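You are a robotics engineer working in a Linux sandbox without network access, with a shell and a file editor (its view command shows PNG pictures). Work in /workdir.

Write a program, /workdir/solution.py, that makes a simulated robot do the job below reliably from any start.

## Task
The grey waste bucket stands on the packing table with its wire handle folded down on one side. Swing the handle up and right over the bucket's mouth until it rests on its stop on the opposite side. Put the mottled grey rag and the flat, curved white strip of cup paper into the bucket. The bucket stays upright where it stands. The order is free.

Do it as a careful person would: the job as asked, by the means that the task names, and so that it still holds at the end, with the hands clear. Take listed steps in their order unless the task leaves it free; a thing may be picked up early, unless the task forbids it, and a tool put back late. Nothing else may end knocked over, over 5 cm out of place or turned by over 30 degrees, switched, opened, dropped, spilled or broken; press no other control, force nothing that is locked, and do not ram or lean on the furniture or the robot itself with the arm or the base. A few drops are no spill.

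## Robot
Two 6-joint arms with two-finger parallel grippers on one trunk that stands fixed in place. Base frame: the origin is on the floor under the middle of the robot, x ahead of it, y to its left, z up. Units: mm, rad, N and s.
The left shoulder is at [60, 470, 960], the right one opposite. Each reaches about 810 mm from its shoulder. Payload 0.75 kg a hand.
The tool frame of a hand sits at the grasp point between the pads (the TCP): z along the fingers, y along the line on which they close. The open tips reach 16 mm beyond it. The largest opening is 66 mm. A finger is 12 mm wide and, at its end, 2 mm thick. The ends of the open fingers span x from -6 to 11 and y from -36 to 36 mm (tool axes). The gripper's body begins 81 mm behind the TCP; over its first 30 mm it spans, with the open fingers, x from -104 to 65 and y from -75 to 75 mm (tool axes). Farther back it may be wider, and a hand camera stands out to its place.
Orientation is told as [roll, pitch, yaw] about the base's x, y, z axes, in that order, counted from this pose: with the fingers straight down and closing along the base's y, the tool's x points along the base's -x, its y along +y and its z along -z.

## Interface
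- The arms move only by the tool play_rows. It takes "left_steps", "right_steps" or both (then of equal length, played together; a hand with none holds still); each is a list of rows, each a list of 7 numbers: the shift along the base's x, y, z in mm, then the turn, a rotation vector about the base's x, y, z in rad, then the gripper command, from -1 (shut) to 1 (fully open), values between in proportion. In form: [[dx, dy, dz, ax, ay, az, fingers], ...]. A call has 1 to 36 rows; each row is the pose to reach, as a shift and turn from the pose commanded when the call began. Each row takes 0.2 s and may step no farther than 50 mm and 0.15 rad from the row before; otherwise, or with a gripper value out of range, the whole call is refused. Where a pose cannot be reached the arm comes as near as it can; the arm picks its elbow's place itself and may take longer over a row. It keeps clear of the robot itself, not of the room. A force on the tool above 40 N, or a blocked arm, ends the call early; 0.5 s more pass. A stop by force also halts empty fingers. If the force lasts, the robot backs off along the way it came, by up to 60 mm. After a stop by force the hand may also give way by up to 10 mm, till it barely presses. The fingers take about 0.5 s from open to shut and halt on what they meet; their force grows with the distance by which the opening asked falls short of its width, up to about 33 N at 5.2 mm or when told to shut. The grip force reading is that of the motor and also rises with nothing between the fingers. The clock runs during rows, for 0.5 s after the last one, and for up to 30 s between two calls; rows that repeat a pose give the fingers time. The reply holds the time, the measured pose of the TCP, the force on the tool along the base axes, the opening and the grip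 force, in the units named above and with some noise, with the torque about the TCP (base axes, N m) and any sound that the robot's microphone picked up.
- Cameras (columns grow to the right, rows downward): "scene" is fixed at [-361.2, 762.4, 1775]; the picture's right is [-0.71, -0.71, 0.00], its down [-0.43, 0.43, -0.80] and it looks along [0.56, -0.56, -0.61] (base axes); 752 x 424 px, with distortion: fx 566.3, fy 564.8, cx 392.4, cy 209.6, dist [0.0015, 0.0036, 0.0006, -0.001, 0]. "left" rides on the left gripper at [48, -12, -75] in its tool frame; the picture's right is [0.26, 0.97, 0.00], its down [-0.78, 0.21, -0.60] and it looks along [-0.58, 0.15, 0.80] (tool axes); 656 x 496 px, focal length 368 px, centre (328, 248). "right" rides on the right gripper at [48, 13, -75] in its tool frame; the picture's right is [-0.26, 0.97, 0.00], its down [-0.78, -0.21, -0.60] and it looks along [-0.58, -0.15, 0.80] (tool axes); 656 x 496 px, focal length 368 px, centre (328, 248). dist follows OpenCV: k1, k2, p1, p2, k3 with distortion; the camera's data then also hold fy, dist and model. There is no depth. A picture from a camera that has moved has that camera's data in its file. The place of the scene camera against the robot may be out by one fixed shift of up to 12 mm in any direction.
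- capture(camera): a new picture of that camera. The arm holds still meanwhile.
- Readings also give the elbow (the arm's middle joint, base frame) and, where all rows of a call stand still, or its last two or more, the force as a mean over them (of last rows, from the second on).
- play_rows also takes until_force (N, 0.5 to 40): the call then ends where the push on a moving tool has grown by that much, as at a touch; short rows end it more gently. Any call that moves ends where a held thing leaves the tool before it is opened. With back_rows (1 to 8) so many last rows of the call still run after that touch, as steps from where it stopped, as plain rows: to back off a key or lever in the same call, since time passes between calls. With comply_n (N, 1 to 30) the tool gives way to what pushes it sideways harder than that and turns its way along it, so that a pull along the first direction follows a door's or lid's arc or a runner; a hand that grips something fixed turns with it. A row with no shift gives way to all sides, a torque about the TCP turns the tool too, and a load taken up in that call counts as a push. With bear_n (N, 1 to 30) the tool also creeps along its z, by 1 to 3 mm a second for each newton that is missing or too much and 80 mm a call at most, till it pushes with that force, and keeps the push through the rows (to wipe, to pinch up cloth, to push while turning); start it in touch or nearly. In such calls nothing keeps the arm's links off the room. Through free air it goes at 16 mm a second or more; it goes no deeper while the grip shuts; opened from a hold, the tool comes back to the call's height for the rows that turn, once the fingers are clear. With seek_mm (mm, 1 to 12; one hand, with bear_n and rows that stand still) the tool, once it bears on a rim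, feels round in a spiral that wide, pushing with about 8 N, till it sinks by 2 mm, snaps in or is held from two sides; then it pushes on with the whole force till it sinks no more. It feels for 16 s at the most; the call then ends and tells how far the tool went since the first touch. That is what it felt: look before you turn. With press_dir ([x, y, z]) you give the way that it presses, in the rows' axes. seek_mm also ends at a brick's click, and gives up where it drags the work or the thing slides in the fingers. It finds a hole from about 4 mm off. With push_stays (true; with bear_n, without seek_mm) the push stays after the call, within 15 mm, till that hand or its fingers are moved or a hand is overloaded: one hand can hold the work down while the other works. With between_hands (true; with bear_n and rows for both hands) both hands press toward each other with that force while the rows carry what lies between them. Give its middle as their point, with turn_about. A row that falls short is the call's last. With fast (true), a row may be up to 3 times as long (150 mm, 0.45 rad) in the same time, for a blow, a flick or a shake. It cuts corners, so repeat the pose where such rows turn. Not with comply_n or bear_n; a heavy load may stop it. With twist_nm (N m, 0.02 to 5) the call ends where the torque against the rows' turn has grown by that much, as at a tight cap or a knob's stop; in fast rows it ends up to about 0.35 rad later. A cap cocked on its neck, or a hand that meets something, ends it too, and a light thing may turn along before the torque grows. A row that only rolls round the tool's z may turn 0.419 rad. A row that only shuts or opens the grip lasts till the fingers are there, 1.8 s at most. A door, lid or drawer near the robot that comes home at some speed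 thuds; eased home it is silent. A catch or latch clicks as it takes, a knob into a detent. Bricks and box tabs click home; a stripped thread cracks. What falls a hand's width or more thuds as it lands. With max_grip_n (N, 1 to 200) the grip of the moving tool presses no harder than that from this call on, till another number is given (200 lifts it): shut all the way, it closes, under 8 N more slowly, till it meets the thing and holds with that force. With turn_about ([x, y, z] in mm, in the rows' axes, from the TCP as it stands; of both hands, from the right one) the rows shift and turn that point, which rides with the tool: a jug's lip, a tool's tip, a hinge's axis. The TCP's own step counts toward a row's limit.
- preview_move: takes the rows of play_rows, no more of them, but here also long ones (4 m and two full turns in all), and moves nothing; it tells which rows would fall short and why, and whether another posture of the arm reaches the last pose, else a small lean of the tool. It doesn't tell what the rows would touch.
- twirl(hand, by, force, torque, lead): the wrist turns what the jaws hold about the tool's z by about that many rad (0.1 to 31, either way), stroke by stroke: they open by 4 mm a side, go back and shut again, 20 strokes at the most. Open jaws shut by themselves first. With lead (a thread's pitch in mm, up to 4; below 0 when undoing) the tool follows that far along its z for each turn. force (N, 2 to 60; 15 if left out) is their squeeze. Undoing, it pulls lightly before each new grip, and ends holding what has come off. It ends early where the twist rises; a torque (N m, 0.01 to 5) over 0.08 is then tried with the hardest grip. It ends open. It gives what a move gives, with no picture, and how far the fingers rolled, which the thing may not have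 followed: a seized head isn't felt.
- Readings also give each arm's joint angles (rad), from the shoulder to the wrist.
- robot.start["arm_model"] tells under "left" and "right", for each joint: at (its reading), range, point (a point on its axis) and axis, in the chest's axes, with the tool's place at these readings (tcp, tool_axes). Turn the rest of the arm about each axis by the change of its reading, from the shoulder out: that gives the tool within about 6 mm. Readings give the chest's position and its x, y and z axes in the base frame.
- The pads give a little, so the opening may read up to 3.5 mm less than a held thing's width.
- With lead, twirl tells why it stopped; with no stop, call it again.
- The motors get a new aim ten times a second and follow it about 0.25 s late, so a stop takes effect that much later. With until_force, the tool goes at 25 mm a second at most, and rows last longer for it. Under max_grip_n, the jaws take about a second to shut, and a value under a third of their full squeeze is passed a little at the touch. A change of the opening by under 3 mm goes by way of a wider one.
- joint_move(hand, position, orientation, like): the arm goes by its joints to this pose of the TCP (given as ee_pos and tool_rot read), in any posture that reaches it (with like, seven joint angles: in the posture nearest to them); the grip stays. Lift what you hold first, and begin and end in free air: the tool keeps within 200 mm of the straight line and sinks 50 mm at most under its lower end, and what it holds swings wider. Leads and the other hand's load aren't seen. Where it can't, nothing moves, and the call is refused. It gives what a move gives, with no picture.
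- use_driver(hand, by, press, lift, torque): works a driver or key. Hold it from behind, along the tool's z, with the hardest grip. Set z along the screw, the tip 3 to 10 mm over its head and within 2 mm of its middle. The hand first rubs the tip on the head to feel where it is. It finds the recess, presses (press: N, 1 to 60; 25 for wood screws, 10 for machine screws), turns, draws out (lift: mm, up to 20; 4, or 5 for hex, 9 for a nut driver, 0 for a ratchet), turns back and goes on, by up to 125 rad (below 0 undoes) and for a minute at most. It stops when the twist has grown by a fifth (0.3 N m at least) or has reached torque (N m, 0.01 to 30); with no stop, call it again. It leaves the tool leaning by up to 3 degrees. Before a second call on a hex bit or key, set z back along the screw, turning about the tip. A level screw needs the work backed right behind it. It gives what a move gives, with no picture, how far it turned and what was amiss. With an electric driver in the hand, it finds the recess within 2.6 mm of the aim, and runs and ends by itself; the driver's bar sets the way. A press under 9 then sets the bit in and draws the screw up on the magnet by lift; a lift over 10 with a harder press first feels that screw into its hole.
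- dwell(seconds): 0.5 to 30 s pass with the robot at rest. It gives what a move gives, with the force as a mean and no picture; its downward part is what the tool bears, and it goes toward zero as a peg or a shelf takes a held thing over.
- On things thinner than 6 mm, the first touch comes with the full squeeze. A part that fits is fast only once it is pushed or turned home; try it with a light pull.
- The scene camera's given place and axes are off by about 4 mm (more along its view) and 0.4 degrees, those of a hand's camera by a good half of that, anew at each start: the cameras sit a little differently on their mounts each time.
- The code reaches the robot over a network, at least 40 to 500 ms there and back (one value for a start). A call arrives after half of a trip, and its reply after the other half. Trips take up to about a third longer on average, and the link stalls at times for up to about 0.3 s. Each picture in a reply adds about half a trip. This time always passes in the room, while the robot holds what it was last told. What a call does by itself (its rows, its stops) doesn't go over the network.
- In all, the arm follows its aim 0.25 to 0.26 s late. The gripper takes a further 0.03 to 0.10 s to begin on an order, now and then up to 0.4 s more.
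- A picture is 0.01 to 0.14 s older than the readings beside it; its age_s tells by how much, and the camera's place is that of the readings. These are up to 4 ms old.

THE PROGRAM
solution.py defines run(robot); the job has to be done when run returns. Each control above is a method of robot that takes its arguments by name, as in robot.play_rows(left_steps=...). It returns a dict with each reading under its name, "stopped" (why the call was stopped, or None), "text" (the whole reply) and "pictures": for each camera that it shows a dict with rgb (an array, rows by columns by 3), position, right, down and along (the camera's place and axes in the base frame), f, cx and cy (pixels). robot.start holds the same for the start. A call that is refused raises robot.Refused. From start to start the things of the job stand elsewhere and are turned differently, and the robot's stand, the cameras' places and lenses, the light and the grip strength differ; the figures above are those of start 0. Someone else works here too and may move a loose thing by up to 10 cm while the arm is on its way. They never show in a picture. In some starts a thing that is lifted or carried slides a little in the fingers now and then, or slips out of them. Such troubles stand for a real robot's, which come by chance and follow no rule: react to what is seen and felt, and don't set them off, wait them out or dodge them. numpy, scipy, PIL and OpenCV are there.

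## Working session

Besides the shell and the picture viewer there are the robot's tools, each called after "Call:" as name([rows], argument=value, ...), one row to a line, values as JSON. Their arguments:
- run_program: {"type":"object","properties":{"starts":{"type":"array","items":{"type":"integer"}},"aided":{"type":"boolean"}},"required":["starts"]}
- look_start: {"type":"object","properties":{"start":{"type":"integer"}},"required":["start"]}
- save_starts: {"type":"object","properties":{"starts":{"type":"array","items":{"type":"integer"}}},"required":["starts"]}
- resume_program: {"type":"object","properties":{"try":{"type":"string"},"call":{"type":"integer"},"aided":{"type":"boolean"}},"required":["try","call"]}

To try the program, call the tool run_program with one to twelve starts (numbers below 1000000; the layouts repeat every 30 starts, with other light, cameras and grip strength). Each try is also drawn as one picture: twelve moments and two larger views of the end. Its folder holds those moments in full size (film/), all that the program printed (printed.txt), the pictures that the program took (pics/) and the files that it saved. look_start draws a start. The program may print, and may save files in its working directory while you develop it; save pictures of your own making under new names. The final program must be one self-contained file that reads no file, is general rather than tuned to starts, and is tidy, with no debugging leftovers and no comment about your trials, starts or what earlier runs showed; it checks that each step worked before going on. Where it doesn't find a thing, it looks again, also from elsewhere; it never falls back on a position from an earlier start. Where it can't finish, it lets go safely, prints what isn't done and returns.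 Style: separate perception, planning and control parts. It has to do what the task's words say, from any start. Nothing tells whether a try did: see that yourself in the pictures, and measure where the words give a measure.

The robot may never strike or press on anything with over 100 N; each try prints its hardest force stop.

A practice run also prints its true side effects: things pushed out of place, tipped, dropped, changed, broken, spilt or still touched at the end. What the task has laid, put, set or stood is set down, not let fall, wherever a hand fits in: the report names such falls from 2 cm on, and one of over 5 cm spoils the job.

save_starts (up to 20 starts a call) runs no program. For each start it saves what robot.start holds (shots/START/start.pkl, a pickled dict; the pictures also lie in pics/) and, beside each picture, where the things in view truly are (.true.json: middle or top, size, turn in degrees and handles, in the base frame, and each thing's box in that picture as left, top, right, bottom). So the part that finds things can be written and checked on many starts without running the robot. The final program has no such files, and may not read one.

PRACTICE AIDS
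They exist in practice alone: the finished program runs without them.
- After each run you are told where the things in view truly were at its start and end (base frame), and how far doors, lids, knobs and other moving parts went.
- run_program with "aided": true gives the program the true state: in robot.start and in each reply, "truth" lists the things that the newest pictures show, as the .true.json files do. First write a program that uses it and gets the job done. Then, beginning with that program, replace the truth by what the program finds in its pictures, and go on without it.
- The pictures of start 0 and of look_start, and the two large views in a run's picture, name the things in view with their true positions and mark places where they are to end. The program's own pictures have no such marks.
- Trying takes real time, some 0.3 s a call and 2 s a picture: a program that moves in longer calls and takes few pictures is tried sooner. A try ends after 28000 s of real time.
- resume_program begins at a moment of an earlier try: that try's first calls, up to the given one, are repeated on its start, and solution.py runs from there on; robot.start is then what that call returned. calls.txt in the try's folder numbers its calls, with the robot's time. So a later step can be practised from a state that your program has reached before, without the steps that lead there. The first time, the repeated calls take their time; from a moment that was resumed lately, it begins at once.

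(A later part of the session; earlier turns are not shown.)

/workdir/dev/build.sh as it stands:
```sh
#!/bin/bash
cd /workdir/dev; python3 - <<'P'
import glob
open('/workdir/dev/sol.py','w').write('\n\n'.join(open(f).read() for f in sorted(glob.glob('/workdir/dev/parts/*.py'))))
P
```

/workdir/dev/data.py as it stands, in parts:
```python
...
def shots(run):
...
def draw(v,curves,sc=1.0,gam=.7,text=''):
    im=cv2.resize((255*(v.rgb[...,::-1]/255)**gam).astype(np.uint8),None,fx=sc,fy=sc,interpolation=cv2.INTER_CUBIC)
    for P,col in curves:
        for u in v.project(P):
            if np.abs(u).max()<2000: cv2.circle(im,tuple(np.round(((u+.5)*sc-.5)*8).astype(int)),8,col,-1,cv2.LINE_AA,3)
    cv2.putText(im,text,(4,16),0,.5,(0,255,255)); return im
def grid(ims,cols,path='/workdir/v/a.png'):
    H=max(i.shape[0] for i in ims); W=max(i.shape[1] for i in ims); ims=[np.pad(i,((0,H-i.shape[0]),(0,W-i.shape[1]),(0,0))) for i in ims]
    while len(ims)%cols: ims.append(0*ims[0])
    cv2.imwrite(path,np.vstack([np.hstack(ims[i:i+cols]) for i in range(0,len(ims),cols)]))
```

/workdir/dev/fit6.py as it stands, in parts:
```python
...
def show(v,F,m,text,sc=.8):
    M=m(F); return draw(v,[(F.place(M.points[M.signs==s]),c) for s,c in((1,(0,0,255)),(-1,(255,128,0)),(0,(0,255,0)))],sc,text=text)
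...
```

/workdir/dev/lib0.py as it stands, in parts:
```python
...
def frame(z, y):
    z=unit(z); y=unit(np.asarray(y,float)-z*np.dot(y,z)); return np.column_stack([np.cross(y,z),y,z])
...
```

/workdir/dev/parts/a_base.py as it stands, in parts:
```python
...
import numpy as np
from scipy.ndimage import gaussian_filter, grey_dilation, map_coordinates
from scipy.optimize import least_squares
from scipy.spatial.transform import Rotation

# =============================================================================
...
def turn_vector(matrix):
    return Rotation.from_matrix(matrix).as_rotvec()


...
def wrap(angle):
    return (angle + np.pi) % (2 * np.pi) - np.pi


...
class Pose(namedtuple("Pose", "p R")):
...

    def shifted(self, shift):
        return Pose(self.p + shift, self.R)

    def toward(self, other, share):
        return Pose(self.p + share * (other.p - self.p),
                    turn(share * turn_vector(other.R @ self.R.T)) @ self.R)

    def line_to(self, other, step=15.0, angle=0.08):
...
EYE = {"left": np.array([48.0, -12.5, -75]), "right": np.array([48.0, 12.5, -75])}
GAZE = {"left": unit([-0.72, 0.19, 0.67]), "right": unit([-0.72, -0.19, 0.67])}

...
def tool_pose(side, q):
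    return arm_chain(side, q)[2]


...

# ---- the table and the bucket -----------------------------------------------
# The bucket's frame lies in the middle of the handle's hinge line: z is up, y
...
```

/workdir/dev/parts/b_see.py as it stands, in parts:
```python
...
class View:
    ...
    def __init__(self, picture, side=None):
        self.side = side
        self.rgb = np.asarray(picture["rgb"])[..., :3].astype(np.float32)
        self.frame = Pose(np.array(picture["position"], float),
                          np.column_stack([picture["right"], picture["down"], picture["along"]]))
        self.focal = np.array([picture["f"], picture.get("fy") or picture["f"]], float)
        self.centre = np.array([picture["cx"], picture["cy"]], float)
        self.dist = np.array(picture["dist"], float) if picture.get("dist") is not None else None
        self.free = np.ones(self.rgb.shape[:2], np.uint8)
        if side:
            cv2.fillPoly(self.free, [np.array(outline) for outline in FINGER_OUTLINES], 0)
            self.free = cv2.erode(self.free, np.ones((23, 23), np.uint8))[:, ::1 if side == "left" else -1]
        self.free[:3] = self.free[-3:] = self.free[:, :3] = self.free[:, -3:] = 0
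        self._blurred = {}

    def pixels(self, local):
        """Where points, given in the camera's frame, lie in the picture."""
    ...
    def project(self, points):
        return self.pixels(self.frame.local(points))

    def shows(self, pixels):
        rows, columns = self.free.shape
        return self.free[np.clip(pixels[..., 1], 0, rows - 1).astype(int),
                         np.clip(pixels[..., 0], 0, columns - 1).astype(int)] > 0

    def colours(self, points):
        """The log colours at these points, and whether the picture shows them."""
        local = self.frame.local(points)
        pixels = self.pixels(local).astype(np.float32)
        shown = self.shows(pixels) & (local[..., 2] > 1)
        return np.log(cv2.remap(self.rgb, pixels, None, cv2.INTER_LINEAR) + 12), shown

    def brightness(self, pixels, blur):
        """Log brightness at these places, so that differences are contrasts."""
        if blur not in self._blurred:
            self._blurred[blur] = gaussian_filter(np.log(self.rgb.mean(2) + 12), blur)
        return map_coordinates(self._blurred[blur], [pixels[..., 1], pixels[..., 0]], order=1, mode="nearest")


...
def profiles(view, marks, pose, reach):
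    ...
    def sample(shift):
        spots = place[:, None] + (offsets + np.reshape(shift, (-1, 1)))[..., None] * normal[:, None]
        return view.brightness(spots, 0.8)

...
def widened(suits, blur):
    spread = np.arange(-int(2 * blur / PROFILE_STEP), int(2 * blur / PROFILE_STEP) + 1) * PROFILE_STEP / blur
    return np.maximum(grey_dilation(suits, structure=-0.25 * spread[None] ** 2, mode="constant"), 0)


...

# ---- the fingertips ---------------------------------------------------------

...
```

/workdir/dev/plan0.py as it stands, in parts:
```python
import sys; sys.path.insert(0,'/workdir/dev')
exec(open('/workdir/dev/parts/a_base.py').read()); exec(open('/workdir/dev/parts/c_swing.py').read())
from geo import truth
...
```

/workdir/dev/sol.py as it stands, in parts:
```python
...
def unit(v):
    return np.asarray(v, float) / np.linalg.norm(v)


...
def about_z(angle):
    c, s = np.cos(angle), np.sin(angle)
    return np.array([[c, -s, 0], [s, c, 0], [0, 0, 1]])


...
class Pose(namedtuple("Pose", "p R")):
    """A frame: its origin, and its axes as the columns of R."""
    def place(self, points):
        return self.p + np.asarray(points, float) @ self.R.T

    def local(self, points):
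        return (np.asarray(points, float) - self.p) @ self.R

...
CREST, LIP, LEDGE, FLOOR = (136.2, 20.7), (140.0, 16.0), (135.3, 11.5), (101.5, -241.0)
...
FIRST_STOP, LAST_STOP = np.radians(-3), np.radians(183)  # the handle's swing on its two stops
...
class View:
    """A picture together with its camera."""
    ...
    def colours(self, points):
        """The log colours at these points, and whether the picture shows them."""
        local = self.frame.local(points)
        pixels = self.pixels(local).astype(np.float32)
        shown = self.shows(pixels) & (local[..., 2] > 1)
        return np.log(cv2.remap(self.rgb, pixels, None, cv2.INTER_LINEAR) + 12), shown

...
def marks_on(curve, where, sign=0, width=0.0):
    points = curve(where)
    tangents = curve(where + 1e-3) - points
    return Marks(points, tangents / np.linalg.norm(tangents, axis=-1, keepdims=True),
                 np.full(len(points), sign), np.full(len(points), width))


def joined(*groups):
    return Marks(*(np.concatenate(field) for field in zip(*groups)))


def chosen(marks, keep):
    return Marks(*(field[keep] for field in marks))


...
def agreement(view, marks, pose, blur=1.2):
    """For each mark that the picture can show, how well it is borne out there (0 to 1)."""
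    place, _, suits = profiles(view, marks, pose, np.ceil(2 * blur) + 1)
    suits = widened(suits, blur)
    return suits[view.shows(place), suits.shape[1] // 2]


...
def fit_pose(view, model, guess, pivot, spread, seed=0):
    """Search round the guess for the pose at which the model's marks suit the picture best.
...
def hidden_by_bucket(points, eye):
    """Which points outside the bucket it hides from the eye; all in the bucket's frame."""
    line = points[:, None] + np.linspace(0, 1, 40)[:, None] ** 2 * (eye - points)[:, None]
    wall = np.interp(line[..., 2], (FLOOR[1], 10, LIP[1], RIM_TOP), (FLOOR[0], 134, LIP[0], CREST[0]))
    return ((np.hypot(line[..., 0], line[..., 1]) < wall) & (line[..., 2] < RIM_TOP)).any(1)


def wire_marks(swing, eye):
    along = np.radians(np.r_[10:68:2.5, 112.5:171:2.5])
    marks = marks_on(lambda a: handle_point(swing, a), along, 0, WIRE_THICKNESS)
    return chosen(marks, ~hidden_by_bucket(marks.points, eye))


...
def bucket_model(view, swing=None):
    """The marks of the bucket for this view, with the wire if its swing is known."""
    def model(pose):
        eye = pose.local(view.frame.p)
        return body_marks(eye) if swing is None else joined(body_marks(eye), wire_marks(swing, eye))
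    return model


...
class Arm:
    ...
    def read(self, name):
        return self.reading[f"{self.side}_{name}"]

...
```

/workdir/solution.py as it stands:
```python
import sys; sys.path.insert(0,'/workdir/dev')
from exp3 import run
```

View /workdir/v/a.png

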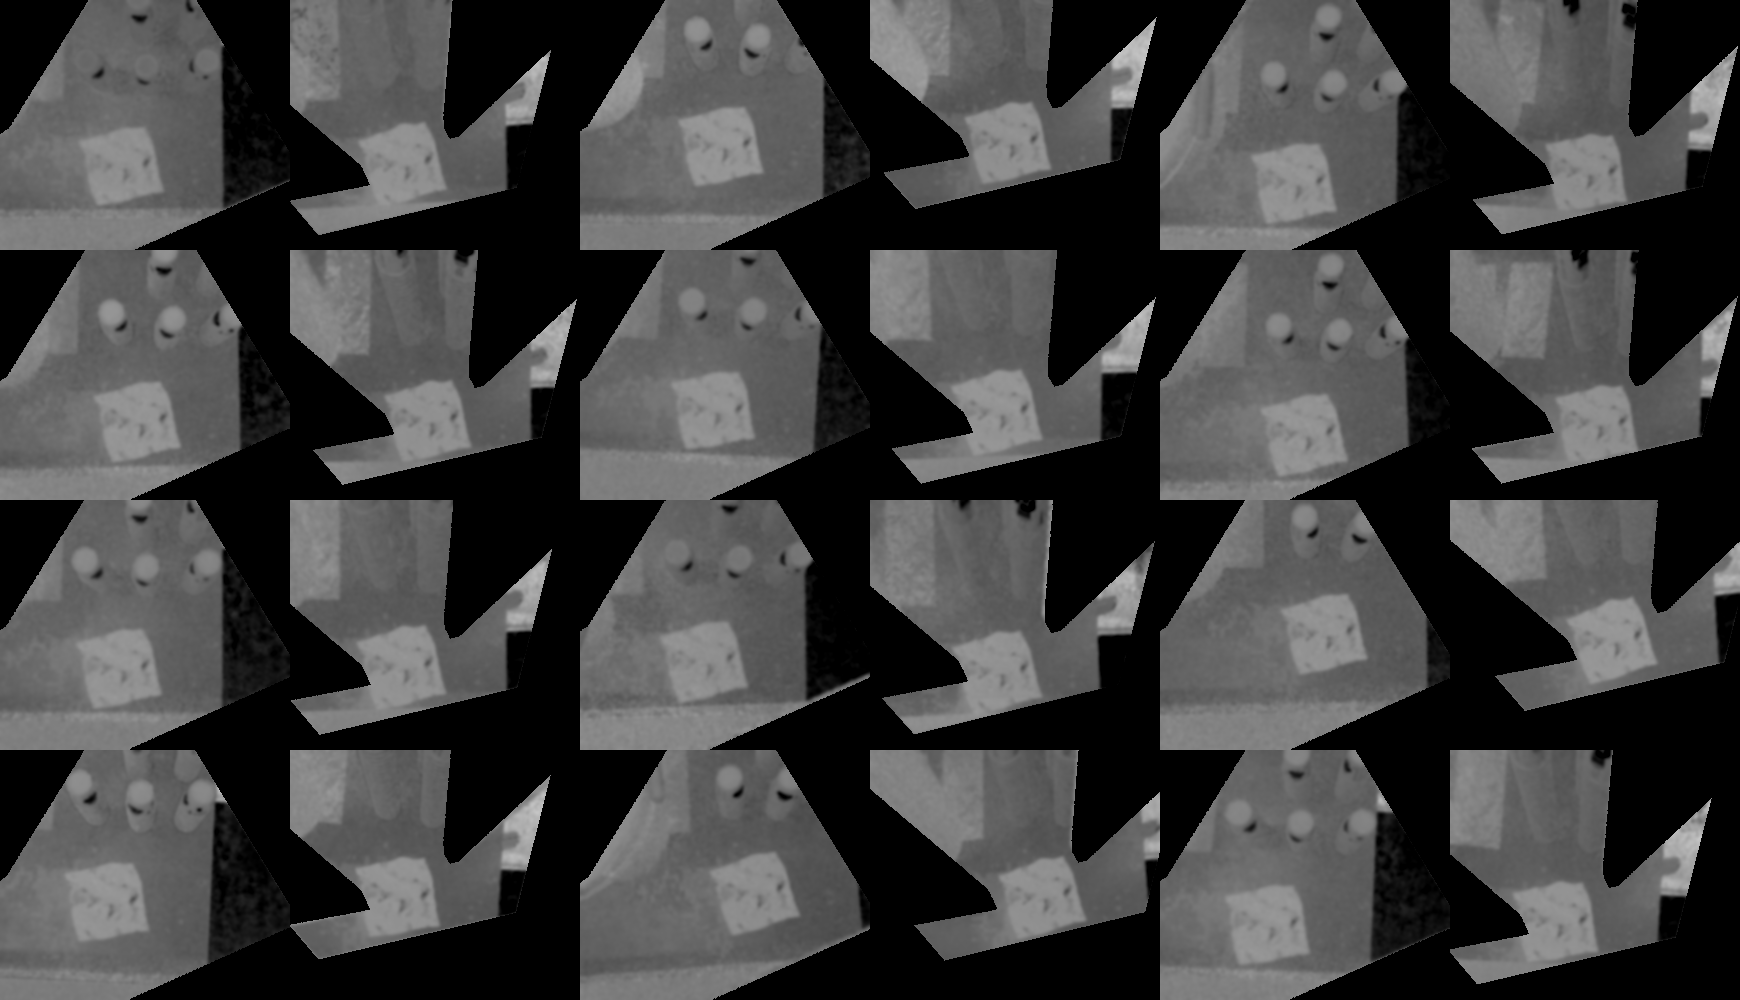

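```bash
cd /workdir/dev; cat > t9.py <<'P'
from data import *
np.set_printoptions(precision=3)
runs=sorted(r.split('/')[-1] for r in glob.glob('/workdir/runs/008*')); ims=[]
for run in runs[:6]:
    for d in shots(run):
        if d['tag'] not in('survey','near','over1') or d['side']!='right': continue
        v=View(d['pic'],d['side']); c=gaussian_filter(np.log(v.rgb+12),(1.5,1.5,0))
        g=c[...,1]-(.62*c[...,0]+.38*c[...,2]); g=c[...,1]-(.5*c[...,0]+.5*c[...,2])
        im=(np.clip(.4+10*(g-np.median(g[v.free>0])),0,1)*255*v.free).astype(np.uint8); ims.append(cv2.resize(cv2.cvtColor(im,cv2.COLOR_GRAY2BGR),None,fx=.45,fy=.45,interpolation=cv2.INTER_AREA))
grid(ims,6)
P
python3 t9.py
```

```text
(no output)
```

View /workdir/v/a.png

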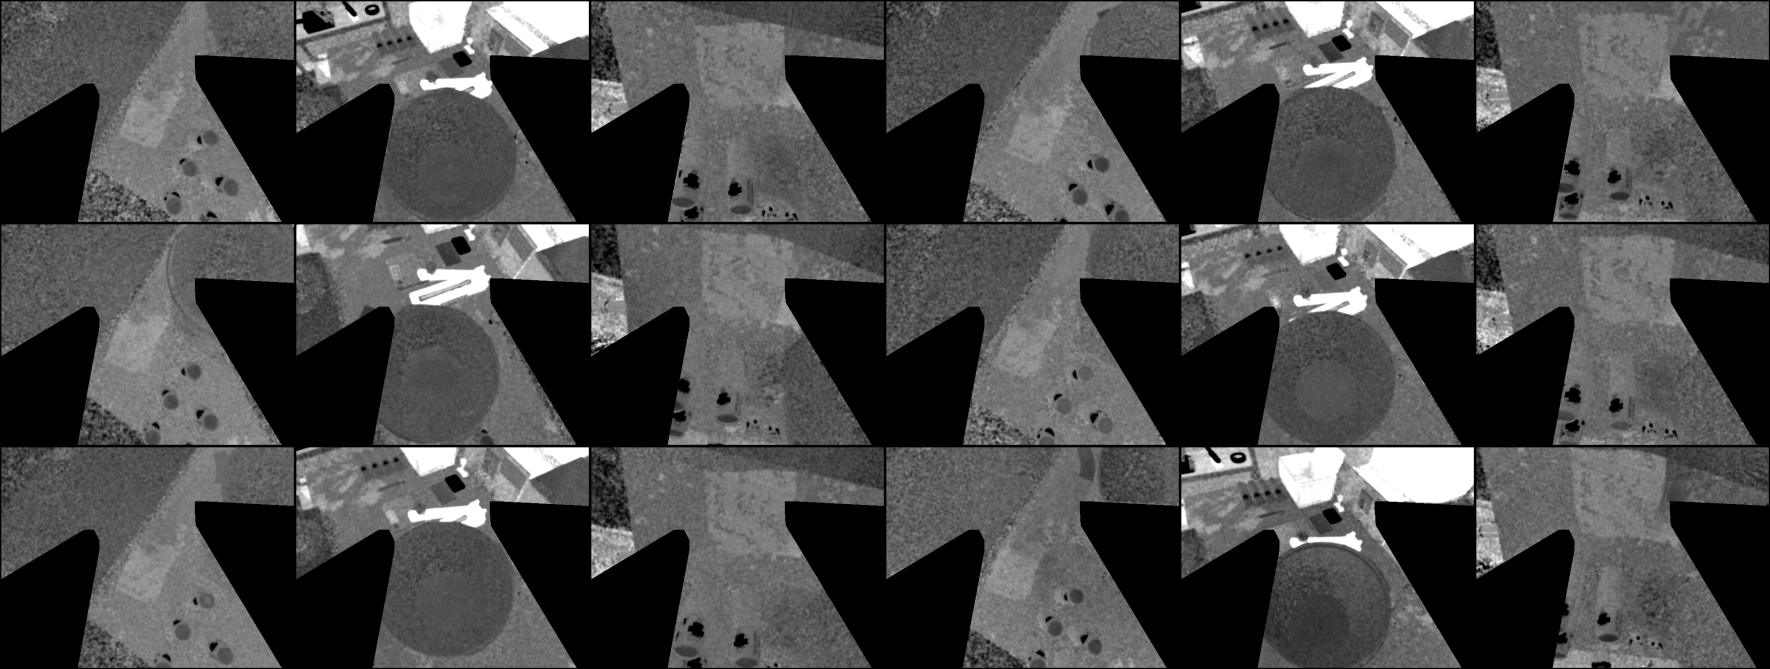

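```bash
cd /workdir/dev; cat > t10.py <<'P'
from data import *
runs=sorted(r.split('/')[-1] for r in glob.glob('/workdir/runs/008*')); ims=[]; S=[]; acc=[]
for run in runs:
    for d in shots(run):
        if d['tag'] not in('over1',): continue
        v=View(d['pic'],d['side']); T=d['tool']
        F,s=max((fit_pose(v,bucket_model(v,d['swing']),d['B'],T.p,np.r_[.04,.04,.04,6,6,6],k) for k in range(3)),key=lambda x:x[1])
        a,r=np.meshgrid(np.radians(np.arange(-90,270,.4)),np.arange(165,118,-.5))
        c,sh=v.colours(F.place(np.stack([r*np.cos(a),r*np.sin(a),0*r+20],-1))); im=(255*(np.clip(np.exp(c)-12,0,255)/255)**.7*sh[...,None]).astype(np.uint8)[...,::-1].copy()
        e=F.local(v.frame.p); cv2.putText(im,'%s %s eye %.0f@%.0f'%(run[-2:],d['side'][0],np.hypot(*e[:2]),np.degrees(np.arctan2(e[1],e[0]))),(4,90),0,.45,(0,255,255)); ims.append(im)
grid(ims,2)
P
python3 t10.py
```

```text
(no output)
```

View /workdir/v/a.png

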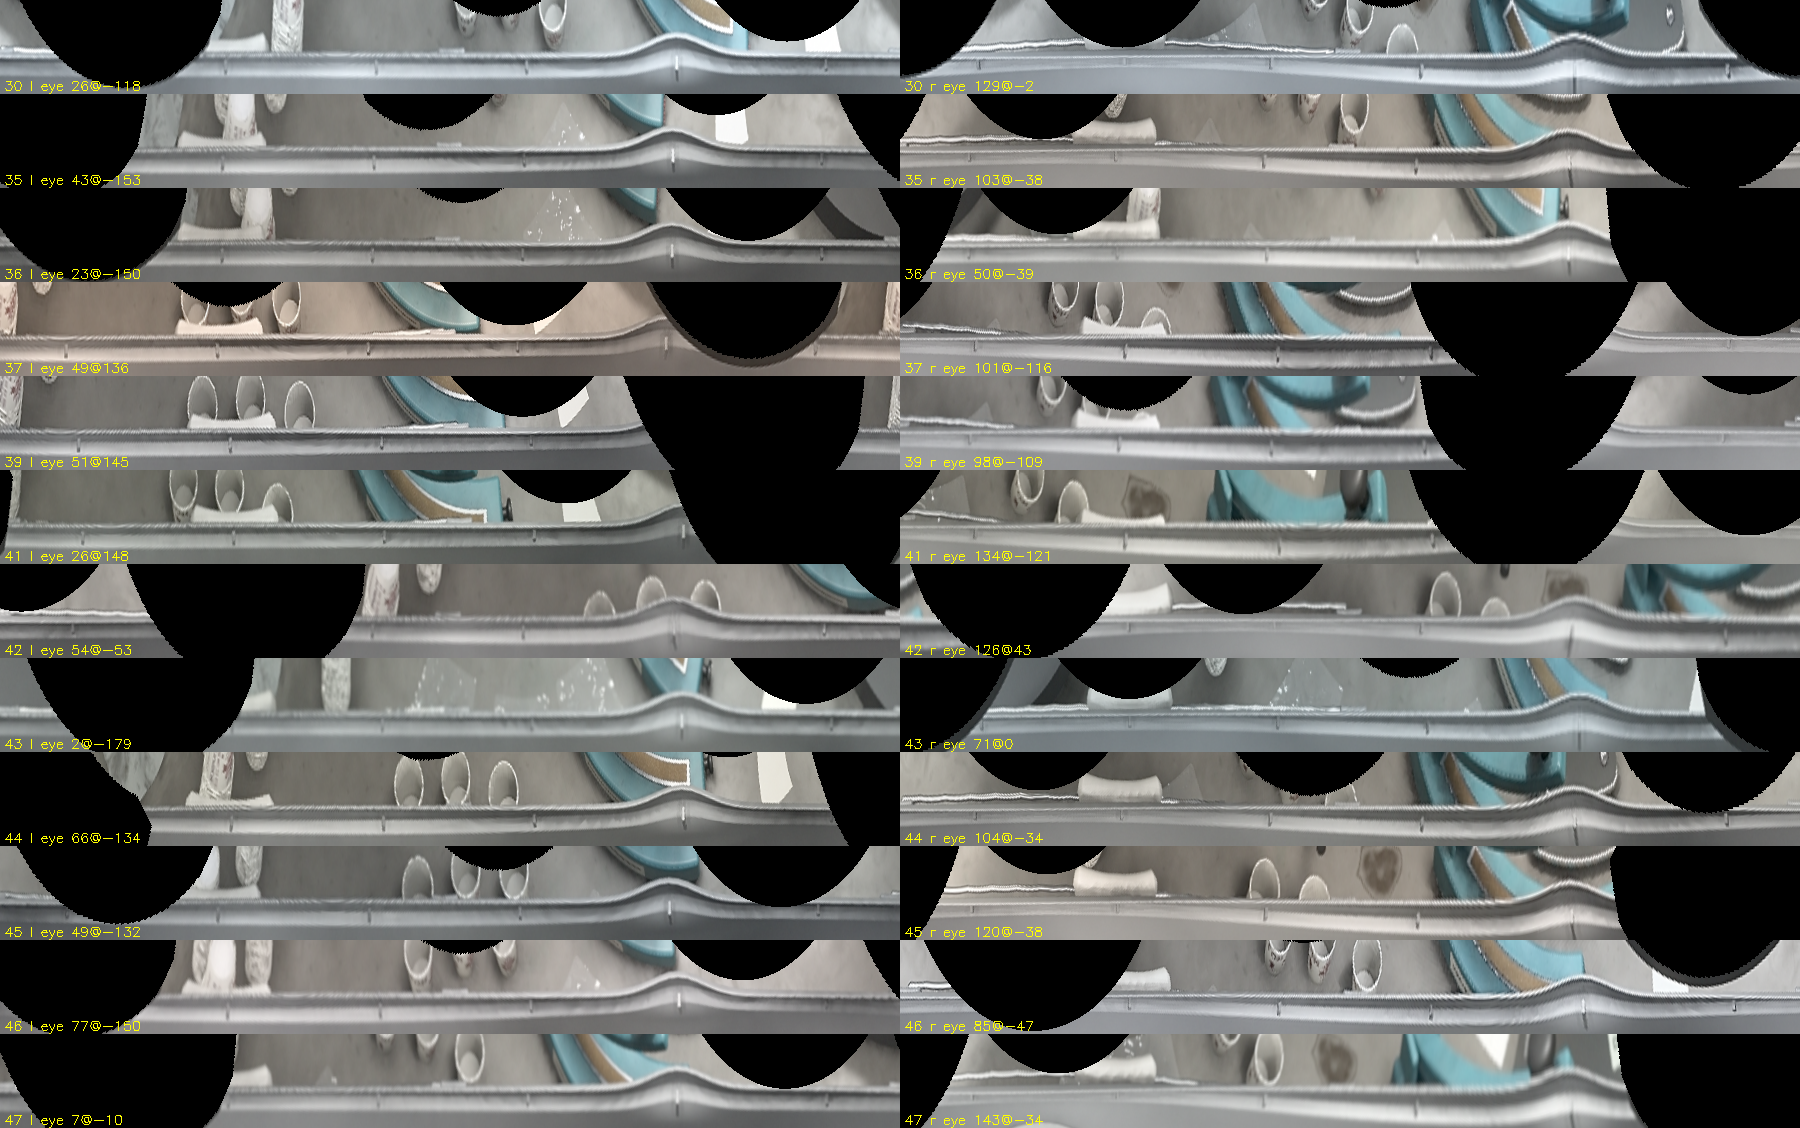

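```bash
cd /workdir/dev; cat > t11.py <<'P'
from data import *
import os
runs=sorted(r.split('/')[-1] for r in glob.glob('/workdir/runs/008*')); O=[]
for run in runs:
    for d in shots(run):
        if d['tag'] not in('over1','over0'): continue
        v=View(d['pic'],d['side']); T=d['tool']
        F,s=max((fit_pose(v,bucket_model(v,d['swing']),d['B'],T.p,np.r_[.04,.04,.04,6,6,6],k) for k in range(2)),key=lambda x:x[1]); O.append([v,F])
def spout(A,w,r0,z0,dz,sign):
    def c(a):
        b=np.exp(-((a-np.pi)/w)**2); r=r0+A*b; return np.stack([r*np.cos(a),r*np.sin(a),z0+dz*b],-1)
    return marks_on(c,np.pi+np.radians(np.arange(-30,30.1,2)),sign)
def best(v,F,m,ys=np.radians(np.arange(-6,6.1,1))):
    sc=[agreement(v,m,Pose(F.p,F.R@about_z(y)),1.0) for y in ys]; k=int(np.argmax([s.sum() for s in sc])); return sc[k].sum(),len(sc[k]),ys[k]
for o in O:
    s,n,y=best(*o,spout(9,.26,*CREST,0,1)); o.append(n>25)
    if n>25: o[1]=Pose(o[1].p,o[1].R@about_z(y))
R=[]
for A,w,dz in itertools.product((8,8.5,9,9.5,10),(.22,.24,.26,.28,.3,.33),(-4,-2,0,2)):
    R.append((np.mean([agreement(v,spout(A,w,*CREST,dz,1),F,1.0).mean() for v,F,ok in O if ok]),A,w,dz))
print(np.round(sorted(R)[::-1][:4],2).tolist())
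def grip(x,rad,half,eye,swing=FIRST_STOP):
    c=np.array([x*np.cos(swing),0,x*np.sin(swing)]); n=unit(np.cross(Y,eye-c)); g=[]
    for s in(-1,1): g.append(marks_on(lambda t:c+s*rad*n+t[:,None]*Y,np.linspace(-36,36,13),-s))
    m=joined(*g); return chosen(m,~hidden_by_bucket(m.points,eye))
R=[]
for x,rad in itertools.product(np.arange(138,150,1.),(8,9,10,11,12)):
    R.append((np.mean(np.concatenate([agreement(v,grip(x,rad,45,F.local(v.frame.p)),F,1.0) for v,F,ok in O if len(grip(x,rad,45,F.local(v.frame.p)).points)])),x,rad))
print(np.round(sorted(R)[::-1][:6],2).tolist())
ims=[]
for run,k in(('007_start1',0),('007_start2',0),('007_start3',0),('007_start4',0),('007_start1',-1),('007_start2',-1),('007_start3',-1),('007_start4',-1)):
    d=shots(run)[k]; v=View(d['pic'],d['side']); F,s=fit_pose(v,bucket_model(v,d['swing']),d['B'],d['tool'].p,np.r_[.04,.04,.04,6,6,6]); e=F.local(v.frame.p)
    ims.append(draw(v,[(F.place(grip(*sorted(R)[-1][1:],45,e,d['swing']).points),(0,0,255)),(F.place(wire_marks(d['swing'],e).points),(0,255,0))],.7))
grid(ims,4)
P
python3 t11.py
```

```text
[[0.89, 10.0, 0.26, -2.0], [0.89, 9.5, 0.26, 0.0], [0.88, 10.0, 0.26, 0.0], [0.88, 10.0, 0.24, 0.0]]
[[0.67, 144.0, 12.0], [0.67, 145.0, 11.0], [0.65, 146.0, 10.0], [0.64, 143.0, 12.0], [0.61, 144.0, 11.0], [0.59, 147.0, 9.0]]
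```

View /workdir/v/a.png

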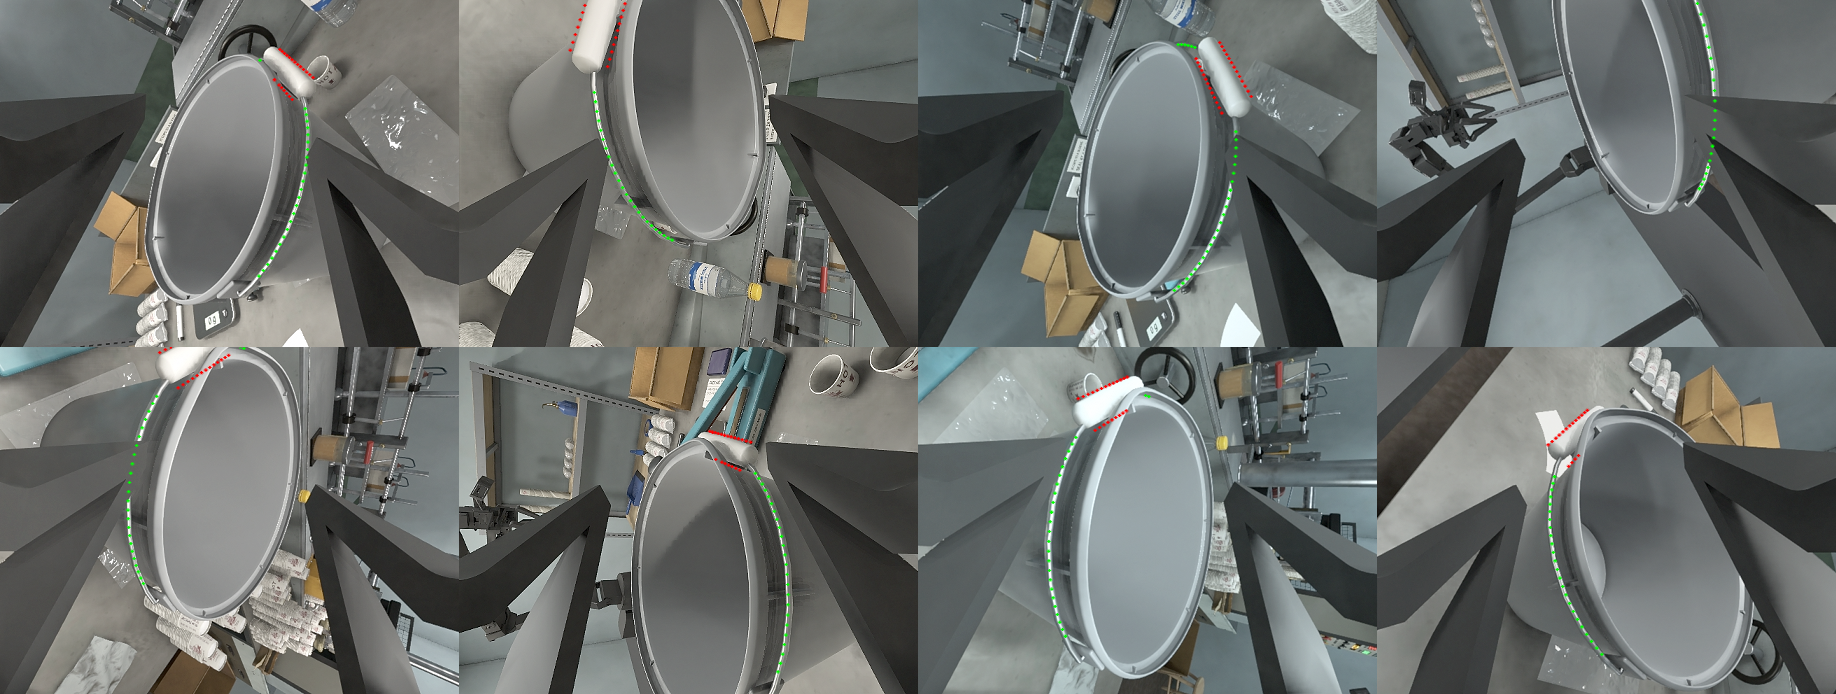

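```bash
cd /workdir; grep -n "bear_n\|until_force" runs/004_start1/solution.py | cut -c1-220; cd dev; python3 - <<'P'
a=open('parts/a_base.py').read()
i=a.index('# ---- the table and the bucket')
a=a[:i]+'''# ---- the table and the things on it -----------------------------------------

TABLE_Z = 750.0
TABLE_SPAN = ((150.0, 700.0), (-620.0, 620.0))       # the part of it that the arms serve
PLATFORM_EDGE, PLATFORM_TOP = 160.0, 900.0           # the robot's platform overhangs the table

# The paper's frame lies in the middle of the strip: x runs along it, y away from the centre of its arc.
PAPER_RADIUS, PAPER_WIDTH, PAPER_ARC = 196.0, 56.0, np.radians(44)
PAPER_AREA, RAG_AREA = PAPER_RADIUS * PAPER_ARC * PAPER_WIDTH, 140.0 ** 2

# The bucket's frame lies in the middle of the handle's hinge line: z is up, y
# runs along that line and x points to the side where the handle starts.
HINGE_Z = 995.0
RIM_TOP, RIM_OUTER, RIM_INNER = 21.0, 140.0, 131.0
# Circles of the bucket that show as edges, as (radius, height).
CREST, LIP, LEDGE, FLOOR = (136.2, 20.7), (140.0, 16.0), (135.3, 11.5), (101.5, -241.0)
SPOUT_REACH, SPOUT_WIDTH = 9.5, 0.26                 # a bulge of the rim, square to the hinge line
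WIRE_RADIUS, WIRE_THICKNESS = 145.6, 4.0
GRIP_LENGTH, GRIP_RADIUS = 90.0, 10.5                # the white roller in the middle of the wire
FIRST_STOP, LAST_STOP = np.radians(-3), np.radians(183)  # the handle's swing on its two stops


def paper_point(angle, outward=0.0):
    """A point of the strip, by its angle along the arc and its distance from the middle line."""
    angle, radius = np.broadcast_arrays(angle, PAPER_RADIUS + np.asarray(outward))
    return np.stack([radius * np.sin(angle), radius * np.cos(angle) - PAPER_RADIUS, 0 * angle], -1)


def handle_point(swing, along):
    """A point of the wire; swing counts from the starting side, along from the hinge at -y."""
    out = WIRE_RADIUS * np.sin(along)
    return np.stack([out * np.cos(swing), -WIRE_RADIUS * np.cos(along), out * np.sin(swing)], -1)


def circle(radius, height, bearings, spout=None):
    """Points on a circle of the bucket, which bulges at the spout's bearing if that is given."""
    if spout is not None:
        radius = radius + SPOUT_REACH * np.exp(-(wrap(bearings - spout) / SPOUT_WIDTH) ** 2)
    return np.stack([radius * np.cos(bearings), radius * np.sin(bearings), np.full_like(bearings, height)], -1)
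'''
a=a.replace('''    def shifted(self, shift):
        return Pose(self.p + shift, self.R)
''','''    def shifted(self, shift):
        return Pose(self.p + shift, self.R)

    def spun(self, angle):
        """The frame after a turn about its own z."""
        return Pose(self.p, self.R @ about_z(angle))
''')
a=a.replace('from scipy.ndimage import gaussian_filter, grey_dilation, map_coordinates','from scipy import ndimage')
a=a.replace('from scipy.optimize import least_squares\n','from scipy.optimize import least_squares\nfrom scipy.signal import fftconvolve\n')
a=a.replace('unit([-0.72, 0.19, 0.67]), "right": unit([-0.72, -0.19, 0.67])','unit([-0.70, 0.185, 0.69]), "right": unit([-0.70, -0.185, 0.69])')
open('parts/a_base.py','w').write(a)

b=open('parts/b_see.py').read()
b=b.replace('gaussian_filter(','ndimage.gaussian_filter(').replace('map_coordinates(','ndimage.map_coordinates(').replace('grey_dilation(','ndimage.grey_dilation(')
b=b.replace('''        return ndimage.map_coordinates(self._blurred[blur], [pixels[..., 1], pixels[..., 0]], order=1, mode="nearest")''','''        return ndimage.map_coordinates(self._blurred, [pixels[..., 1], pixels[..., 0]], order=1, mode="nearest")''')
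b=b.replace('''    def brightness(self, pixels, blur):''','''    def brightness(self, pixels):''').replace('''        if blur not in self._blurred:
            self._blurred[blur] = ndimage.gaussian_filter(np.log(self.rgb.mean(2) + 12), blur)
''','').replace('self._blurred = {}','self._blurred = ndimage.gaussian_filter(np.log(self.rgb.mean(2) + 12), 0.8)').replace('view.brightness(spots, 0.8)','view.brightness(spots)')
b=b.replace('cv2.INTER_LINEAR) + 12), shown','cv2.INTER_LINEAR) + 4), shown')
i=b.index('# ---- the fingertips')
b=b[:i]+'''def best_fit(view, model, guess, pivot, spread, tries=2):
    """The best of some searches, and how well the picture bears it out (0 to 1)."""
    pose, _ = max((fit_pose(view, model, guess, pivot, spread, seed) for seed in range(tries)), key=lambda fit: fit[1])
    scores = agreement(view, model(pose), pose)
    return pose, scores.sum() / max(len(scores), 30)


def doubt(angle, shift):
    """A spread for fit_pose."""
    return np.array([angle] * 3 + [shift] * 3, float)


# ---- the robot's own errors -------------------------------------------------

def fingertip_marks():
    """The outline of the two open fingertips against a brighter background, in tool axes."""
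    outline = np.array([(14.2, 41.2, -5.5), (9.0, 35, 16.5), (9.0, 33, 16.5), (-0.7, 33, 16.5), (-4.7, 33, -5.5)])
    groups = []
    for sign, first in itertools.product((-1, 1), (0, 2, 3)):
        a, b = outline[first:first + 2] * [1, sign, 1]
        groups.append(marks_on(lambda t: a + t[:, None] * (b - a), np.linspace(0.15, 0.85, 8), sign))
    return joined(*groups)


class Calibration:
    """What an arm has learned from its pictures about the errors of its readings."""

    OFFSET_SPREAD = np.array([0.02, 0.02, 0.02, 0.05, 0.04, 0.04])

    def __init__(self, side):
        self.side = side
        self.offsets = np.zeros(6)               # true joint angles less their readings
        self.fingers, self.sightings = [], []

    def note_fingers(self, picture, tool):
        """Learn how the camera sits on the hand from where the open fingers show."""
        view, marks = View(picture), fingertip_marks()
        seen, merit = fit_pose(view, lambda pose: marks, tool, view.frame.p, doubt(0.002, 2.0))
        if merit > 0.5 * len(marks.points):
            self.fingers.append(tool.local(seen.p))

    def finger_shift(self):
        return np.median(self.fingers, axis=0) if self.fingers else np.zeros(3)

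    def note_level(self, angles, seen, height):
        """Learn the offsets from a level frame of known height, seen in tool axes at these readings."""
        self.sightings = self.sightings[-11:] + [(angles, seen, height)]

        def misfit(offsets):
            rows = [offsets / self.OFFSET_SPREAD]
            for q, local, z in self.sightings:
                frame = tool_pose(self.side, q + offsets) @ local
                distance = np.linalg.norm(local.p - EYE[self.side])
                rows.append(np.r_[frame.R[:2, 2] / 0.007, (frame.p[2] - z) / (0.5 + 0.012 * distance)])
            return np.concatenate(rows)

        self.offsets = least_squares(misfit, self.offsets, loss="soft_l1", f_scale=2.0, x_scale=0.01).x


# ---- the bucket -------------------------------------------------------------

AROUND = np.radians(np.arange(-180, 180, 3.0))
GOOD_FIT = 0.52


def hidden_by_bucket(points, eye):
    """Which points outside the bucket it hides from the eye; all in the bucket's frame."""
    line = points[:, None] + np.linspace(0, 1, 40)[:, None] ** 2 * (eye - points)[:, None]
    wall = np.interp(line[..., 2], (FLOOR[1], 10, LIP[1], RIM_TOP), (FLOOR[0], 134, LIP[0], CREST[0]))
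    return ((np.hypot(line[..., 0], line[..., 1]) < wall) & (line[..., 2] < RIM_TOP)).any(1)


def sight_radius(points, eye, height):
    """How far from the bucket's axis the lines of sight through the points pass at this height."""
    at = points + ((height - points[..., 2]) / (eye[2] - points[..., 2]))[..., None] * (eye - points)
    return np.hypot(at[..., 0], at[..., 1])


def body_marks(eye, spout):
    """The edges of the bucket's body that the eye can see."""
    outward = circle(1, 0, AROUND) @ eye - CREST[0]
    slope = np.degrees(np.arctan2(eye[2] - CREST[1], outward))     # under 90: seen from outside
    floor = marks_on(lambda a: circle(*FLOOR, a), AROUND[::2], -1)
    return joined(marks_on(lambda a: circle(*CREST, a, spout), AROUND, +1),
                  marks_on(lambda a: circle(*LIP, a, spout), AROUND[slope < 70], -1),
                  marks_on(lambda a: circle(*LEDGE, a, spout), AROUND[slope > 120], -1),
                  chosen(floor, sight_radius(floor.points, eye, RIM_TOP) < RIM_INNER - 3))


def handle_marks(eye, swing):
    """The wire and the roller's outline, where the bucket neither hides them nor shows like edges."""
    middle = handle_point(swing, np.pi / 2)
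    across = GRIP_RADIUS * unit(np.cross(Y, eye - middle))
    spots = np.linspace(-0.4, 0.4, 12) * GRIP_LENGTH
    marks = joined(marks_on(lambda a: handle_point(swing, a), np.radians(np.r_[10:68:2.5, 112.5:171:2.5]),
                            0, WIRE_THICKNESS),
                   marks_on(lambda t: middle + across + t[:, None] * Y, spots, -1),
                   marks_on(lambda t: middle - across + t[:, None] * Y, spots, +1))
    radii = np.array([sight_radius(marks.points, eye, height) for height in (LEDGE[1], RIM_TOP)])
    on_rim = (radii.max(0) > RIM_INNER - 2) & (radii.min(0) < RIM_OUTER + 2.5)
    return chosen(marks, ~on_rim & ~hidden_by_bucket(marks.points, eye))


def fit_bucket(view, guess, spout, spread, swing=None, pivot=None):
    """The bucket's pose near the guess, and how sure it is. A handle at a known swing helps."""
    def model(pose):
        eye = pose.local(view.frame.p)
        body = body_marks(eye, spout)
        return body if swing is None else joined(body, handle_marks(eye, swing))

    return best_fit(view, model, guess, view.frame.p if pivot is None else pivot, spread)


def plane_grid(spans, height, cell):
    """Points on a level plane, as rows of equal x."""
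    x, y = np.meshgrid(*(np.arange(*span, cell) for span in spans), indexing="ij")
    return np.stack([x, y, np.full_like(x, height)], -1)


def rim_candidates(view, count=3, cell=2.5):
    """The places where a view from above shows a ring of edges of the rim's size."""
    grid = plane_grid(((50, 850), (-450, 550)), HINGE_Z + RIM_TOP, cell)
    colours, shown = view.colours(grid)
    dx, dy = np.gradient(ndimage.gaussian_filter(colours.mean(2), 0.7))
    size = np.hypot(dx, dy)
    edges = ((dx + 1j * dy) / (size + 1e-6)) ** 2 * np.tanh(size / 0.04) * ndimage.binary_erosion(shown, iterations=2)
    span = np.arange(-64, 65) * cell
    spoke = span[:, None] + 1j * span
    ring = np.exp(-((np.abs(spoke) - CREST[0]) / 7) ** 2 - 2j * np.angle(spoke))
    votes = fftconvolve(edges, ring, mode="same").real
    peaks = np.argwhere(votes == ndimage.maximum_filter(votes, 9))
    peaks = peaks[np.argsort(-votes[tuple(peaks.T)])[:count]]
    return [Pose(grid[tuple(peak)] - RIM_TOP * Z, np.eye(3)) for peak in peaks]


def search_bucket(view):
    """The pose of the bucket's body in a view from above, turned anyhow about its axis, or None."""
    pose, sure = max((fit_bucket(view, guess, None, doubt(0.035, 6), pivot=guess.p) for guess in rim_candidates(view)),
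                     key=lambda fit: fit[1])
    return pose if sure > GOOD_FIT else None


def find_spout(view, body):
    """The body's pose turned so that the spout lies at -x, or None if the view does not show it."""
    flanks = np.pi + np.radians(np.arange(-17, 17.1, 2))
    bulge, plain = (marks_on(lambda a: circle(*CREST, a, spout), flanks, +1) for spout in (np.pi, None))

    def support(angle):
        return (agreement(view, bulge, body.spun(angle)).sum() - agreement(view, plain, body.spun(angle)).sum())

    angle = max(np.radians(np.arange(0, 360, 2.0)), key=support)
    return body.spun(angle) if support(angle) > 0.4 * len(flanks) else None


def handle_support(view, bucket, swing):
    """How well the view bears out a handle at this swing (0 to 1)."""
    scores = agreement(view, handle_marks(bucket.local(view.frame.p), swing), bucket, 2.0)
    return scores.sum() / max(len(scores), 16)
'''
open('parts/b_see.py','w').write(b)
P
./build.sh; cat > t12.py <<'P'
from data import *
import time
runs=sorted(r.split('/')[-1] for r in glob.glob('/workdir/runs/008*'))
for run in runs:
    s=run[-2:]
    for d in shots(run):
        if d['tag'] not in('over0','over1'): continue
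        v=View(d['pic'],d['side']); t=time.time()
        fits=[fit_bucket(v,g,None,doubt(.035,6),pivot=g.p) for g in rim_candidates(v)]; body=search_bucket(v)
        if body is None: s+=' | none %.2f'%max(f[1] for f in fits); continue
        F=find_spout(v,body); s+=' | %.2f'%max(f[1] for f in fits)
        if F is None: s+=' nospout'; continue
        F,su=fit_bucket(v,F,np.pi,doubt(.015,2),pivot=F.p)
        s+=' yaw%5.1f h %.2f/%.2f'%(np.degrees(turn_vector(F.R@d['B'].R.T)[2]),handle_support(v,F,FIRST_STOP),handle_support(v,F,LAST_STOP))
    print(s)
print(time.time()-t)
for run in('007_start1','007_start2','007_start3','007_start4'):
    s=''
    for d in shots(run):
        if d['tag'][:3] not in('hov','clo','up2','up7','awa'): continue
        v=View(d['pic'],d['side']); F,su=fit_bucket(v,d['B'],np.pi,doubt(.04,6),pivot=d['tool'].p)
        s+=' | %s %.2f h %.2f/%.2f'%(d['tag'][:3],su,handle_support(v,F,FIRST_STOP),handle_support(v,F,LAST_STOP))
    print(s)
P
python3 t12.py
```

```text
9:    b.rel(h,[0,0,-35],until_force=5,step=5); b.show(h,'touch')
10:    b.grip(h,1,n=3,bear_n=4); b.show(h,'bear'); b.cap(h)
11:    b.grip(h,0.3,n=2,bear_n=4); b.show(h,'half'); b.cap(h); print(b.truth['paper cup blank'])
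12:    b.grip(h,-1,n=2,bear_n=4); b.show(h,'shut'); b.cap(h); print(b.truth['paper cup blank'])
30 | 0.74 yaw  0.9 h 0.73/0.30 | 0.81 yaw  1.1 h 0.52/0.37 | 0.71 yaw -0.8 h 0.01/0.00 | 0.72 yaw -0.6 h 0.00/0.00
35 | 0.83 yaw -1.2 h 0.25/0.02 | 0.83 yaw -1.2 h 0.38/0.18 | 0.70 yaw -2.8 h 0.00/0.02 | 0.77 yaw -2.8 h 0.01/0.02
36 | 0.83 yaw -1.5 h 0.00/0.05 | 0.84 yaw -1.5 h 0.60/0.15 | 0.84 yaw -1.3 h 0.00/0.00 | 0.83 yaw -0.8 h 0.45/0.07
37 | 0.78 yaw -4.0 h 0.49/0.04 | 0.84 yaw -4.1 h 0.60/0.17 | 0.74 nospout | 0.85 nospout
39 | 0.87 nospout | 0.91 nospout | 0.68 yaw113.7 h 0.01/0.06 | 0.78 nospout
41 | 0.83 nospout | 0.89 yaw  1.1 h 0.69/0.00 | 0.70 nospout | 0.79 nospout
42 | 0.76 yaw  0.6 h 0.65/0.15 | 0.83 yaw  1.0 h 0.00/0.14 | 0.65 nospout | 0.69 yaw -0.2 h 0.60/0.03
43 | 0.73 yaw  0.5 h 0.00/0.00 | 0.80 yaw  2.3 h 0.21/0.28 | 0.72 yaw  0.7 h 0.00/0.16 | 0.77 yaw  2.1 h 0.00/0.16
44 | 0.85 yaw  2.5 h 0.07/0.09 | 0.77 nospout | 0.74 yaw  1.2 h 0.86/0.15 | 0.78 yaw  2.5 h 0.72/0.06
45 | 0.74 yaw -3.2 h 0.73/0.08 | 0.81 yaw -2.2 h 0.38/0.41 | 0.64 yaw -1.0 h 0.81/0.02 | 0.71 yaw -0.3 h 0.79/0.00
46 | 0.79 nospout | 0.82 yaw  2.7 h 0.10/0.24 | 0.86 yaw  0.8 h 0.11/0.27 | 0.69 nospout
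47 | 0.77 nospout | 0.78 yaw  0.4 h 0.30/0.05 | 0.70 yaw -3.9 h 0.02/0.00 | 0.70 yaw -4.2 h 0.02/0.00
1.1043634414672852
 | hov 0.85 h 0.87/0.00 | clo 0.55 h 0.00/0.02 | up2 0.76 h 0.60/0.00 | up7 0.81 h 0.02/0.00 | awa 0.90 h 0.07/0.80
 | hov 0.74 h 0.62/0.05 | clo 0.67 h 0.61/0.00 | up2 0.60 h 0.25/0.00 | up7 0.66 h 0.00/0.00 | awa 0.87 h 0.00/0.85
 | hov 0.83 h 0.65/0.00 | clo 0.84 h 0.85/0.04 | up2 0.75 h 0.66/0.00 | up7 0.80 h 0.01/0.00 | awa 0.87 h 0.00/0.86
 | hov 0.88 h 0.72/0.00 | clo 0.85 h 0.95/0.03 | up2 0.80 h 0.63/0.00 | up7 0.77 h 0.00/0.00 | awa 0.74 h 0.00/0.75
```

```bash
cd /workdir/dev; python3 - <<'P'
b=open('parts/b_see.py').read()
i=b.index('def find_spout'); j=b.index('def handle_support')
b=b[:i]+'''def find_spout(view, body):
    """The body's pose turned so that the spout lies at -x, and how sure that is (up to 1).

    The rim is unrolled; its edges run straight there, except on the spout's flanks.
    """
    bearings, radii = np.radians(np.arange(360.0)), np.arange(128, 144, 0.5)
    colours, shown = view.colours(body.place([circle(r, CREST[1], bearings) for r in radii]))
    outward, along = np.gradient(ndimage.gaussian_filter(colours.mean(2), 1.2, mode=("nearest", "wrap")),
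                                 radii, np.degrees(bearings))
    slope = np.clip(-(along * outward).sum(0) / ((outward ** 2).sum(0) + 1e-4), -0.8, 0.8)
    expected = np.gradient(np.linalg.norm(circle(CREST[0], 0, bearings, np.pi), axis=1))
    fits = [(shown.all(0) * (slope ** 2 - (slope - np.roll(expected, k)) ** 2)).sum() for k in range(360)]
    return body.spun(bearings[np.argmax(fits)]), max(fits) / (expected ** 2).sum()


'''+b[j:]
open('parts/b_see.py','w').write(b)
P
./build.sh; cat > t12.py <<'P'
from data import *
import time
runs=sorted(r.split('/')[-1] for r in glob.glob('/workdir/runs/008*'))
for run in runs:
    s=run[-2:]
    for d in shots(run):
        if d['tag'] not in('over0','over1'): continue
        v=View(d['pic'],d['side']); body=search_bucket(v); F,su=find_spout(v,body)
        y0=np.degrees(turn_vector(F.R@d['B'].R.T)[2])
        G,_=fit_bucket(v,d['B'],np.pi,doubt(.04,6),pivot=d['tool'].p); vis=v.shows(v.project(G.place(circle(142,20,np.pi+np.radians(np.arange(-20,21)))))).mean()
        s+=' | %.2f vis %.1f yaw%6.1f (%4.1f)'%(su,vis,y0,np.degrees(turn_vector(G.R@d['B'].R.T)[2]))
    print(s)
P
python3 t12.py
```

```text
30 | 0.43 vis 0.8 yaw   0.8 ( 0.5) | 0.72 vis 1.0 yaw   0.6 ( 0.6) | 0.75 vis 1.0 yaw  -1.6 ( 0.2) | 0.85 vis 1.0 yaw  -1.0 (-0.2)
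35 | 0.35 vis 1.0 yaw  -0.2 (-0.3) | 0.62 vis 1.0 yaw  -1.1 (-1.1) | 0.84 vis 1.0 yaw  -1.7 (-1.7) | 0.85 vis 1.0 yaw  -1.2 (-1.3)
36 | 0.61 vis 1.0 yaw  -2.2 (-1.6) | 0.62 vis 1.0 yaw  -1.5 (-1.2) | 0.38 vis 0.5 yaw  -3.2 (-0.6) | 0.68 vis 0.9 yaw  -0.8 (-0.6)
37 | 0.74 vis 1.0 yaw  -3.1 (-2.9) | 0.58 vis 0.7 yaw  -5.1 (-3.0) | -0.00 vis 0.4 yaw -24.6 ( 1.5) | 0.06 vis 0.2 yaw  -1.3 ( 1.0)
39 | 0.40 vis 0.5 yaw  -1.2 ( 0.5) | 0.09 vis 0.2 yaw   2.4 ( 0.3) | -0.11 vis 0.6 yaw -25.9 (-0.1) | 0.03 vis 0.2 yaw  -4.2 ( 1.7)
41 | 0.40 vis 0.9 yaw   3.0 ( 1.5) | 0.43 vis 0.6 yaw   2.0 ( 1.8) | 0.20 vis 0.3 yaw  -1.0 (-1.5) | 0.04 vis 0.0 yaw  -0.3 (-1.2)
42 | 0.79 vis 1.0 yaw   1.0 ( 0.2) | 0.77 vis 1.0 yaw   1.1 ( 0.8) | 0.76 vis 1.0 yaw   1.2 ( 1.2) | 0.91 vis 1.0 yaw  -1.6 ( 0.3)
43 | 0.41 vis 1.0 yaw   1.4 ( 1.6) | 0.71 vis 1.0 yaw   2.1 ( 2.0) | 0.72 vis 0.9 yaw   3.6 ( 3.0) | 0.92 vis 1.0 yaw   2.1 ( 2.0)
44 | 0.26 vis 1.0 yaw   3.7 (-0.9) | 0.11 vis 1.0 yaw   5.6 (-1.7) | 0.79 vis 1.0 yaw   1.3 ( 1.7) | 0.80 vis 1.0 yaw   1.8 ( 1.8)
45 | 0.56 vis 1.0 yaw  -2.4 (-1.9) | 0.68 vis 1.0 yaw  -3.0 (-1.9) | 0.84 vis 1.0 yaw   0.0 (-2.1) | 0.82 vis 0.9 yaw  -0.4 (-0.5)
46 | -0.05 vis 1.0 yaw   4.2 ( 1.8) | 0.63 vis 1.0 yaw   3.1 ( 1.7) | 0.77 vis 1.0 yaw   1.8 ( 1.6) | 0.39 vis 1.0 yaw  -3.3 ( 1.9)
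47 | -0.00 vis 0.0 yaw  20.6 ( 0.4) | 0.74 vis 1.0 yaw   0.3 ( 0.5) | 0.68 vis 1.0 yaw  -1.9 (-1.6) | 0.74 vis 1.0 yaw  -2.4 (-0.1)
```

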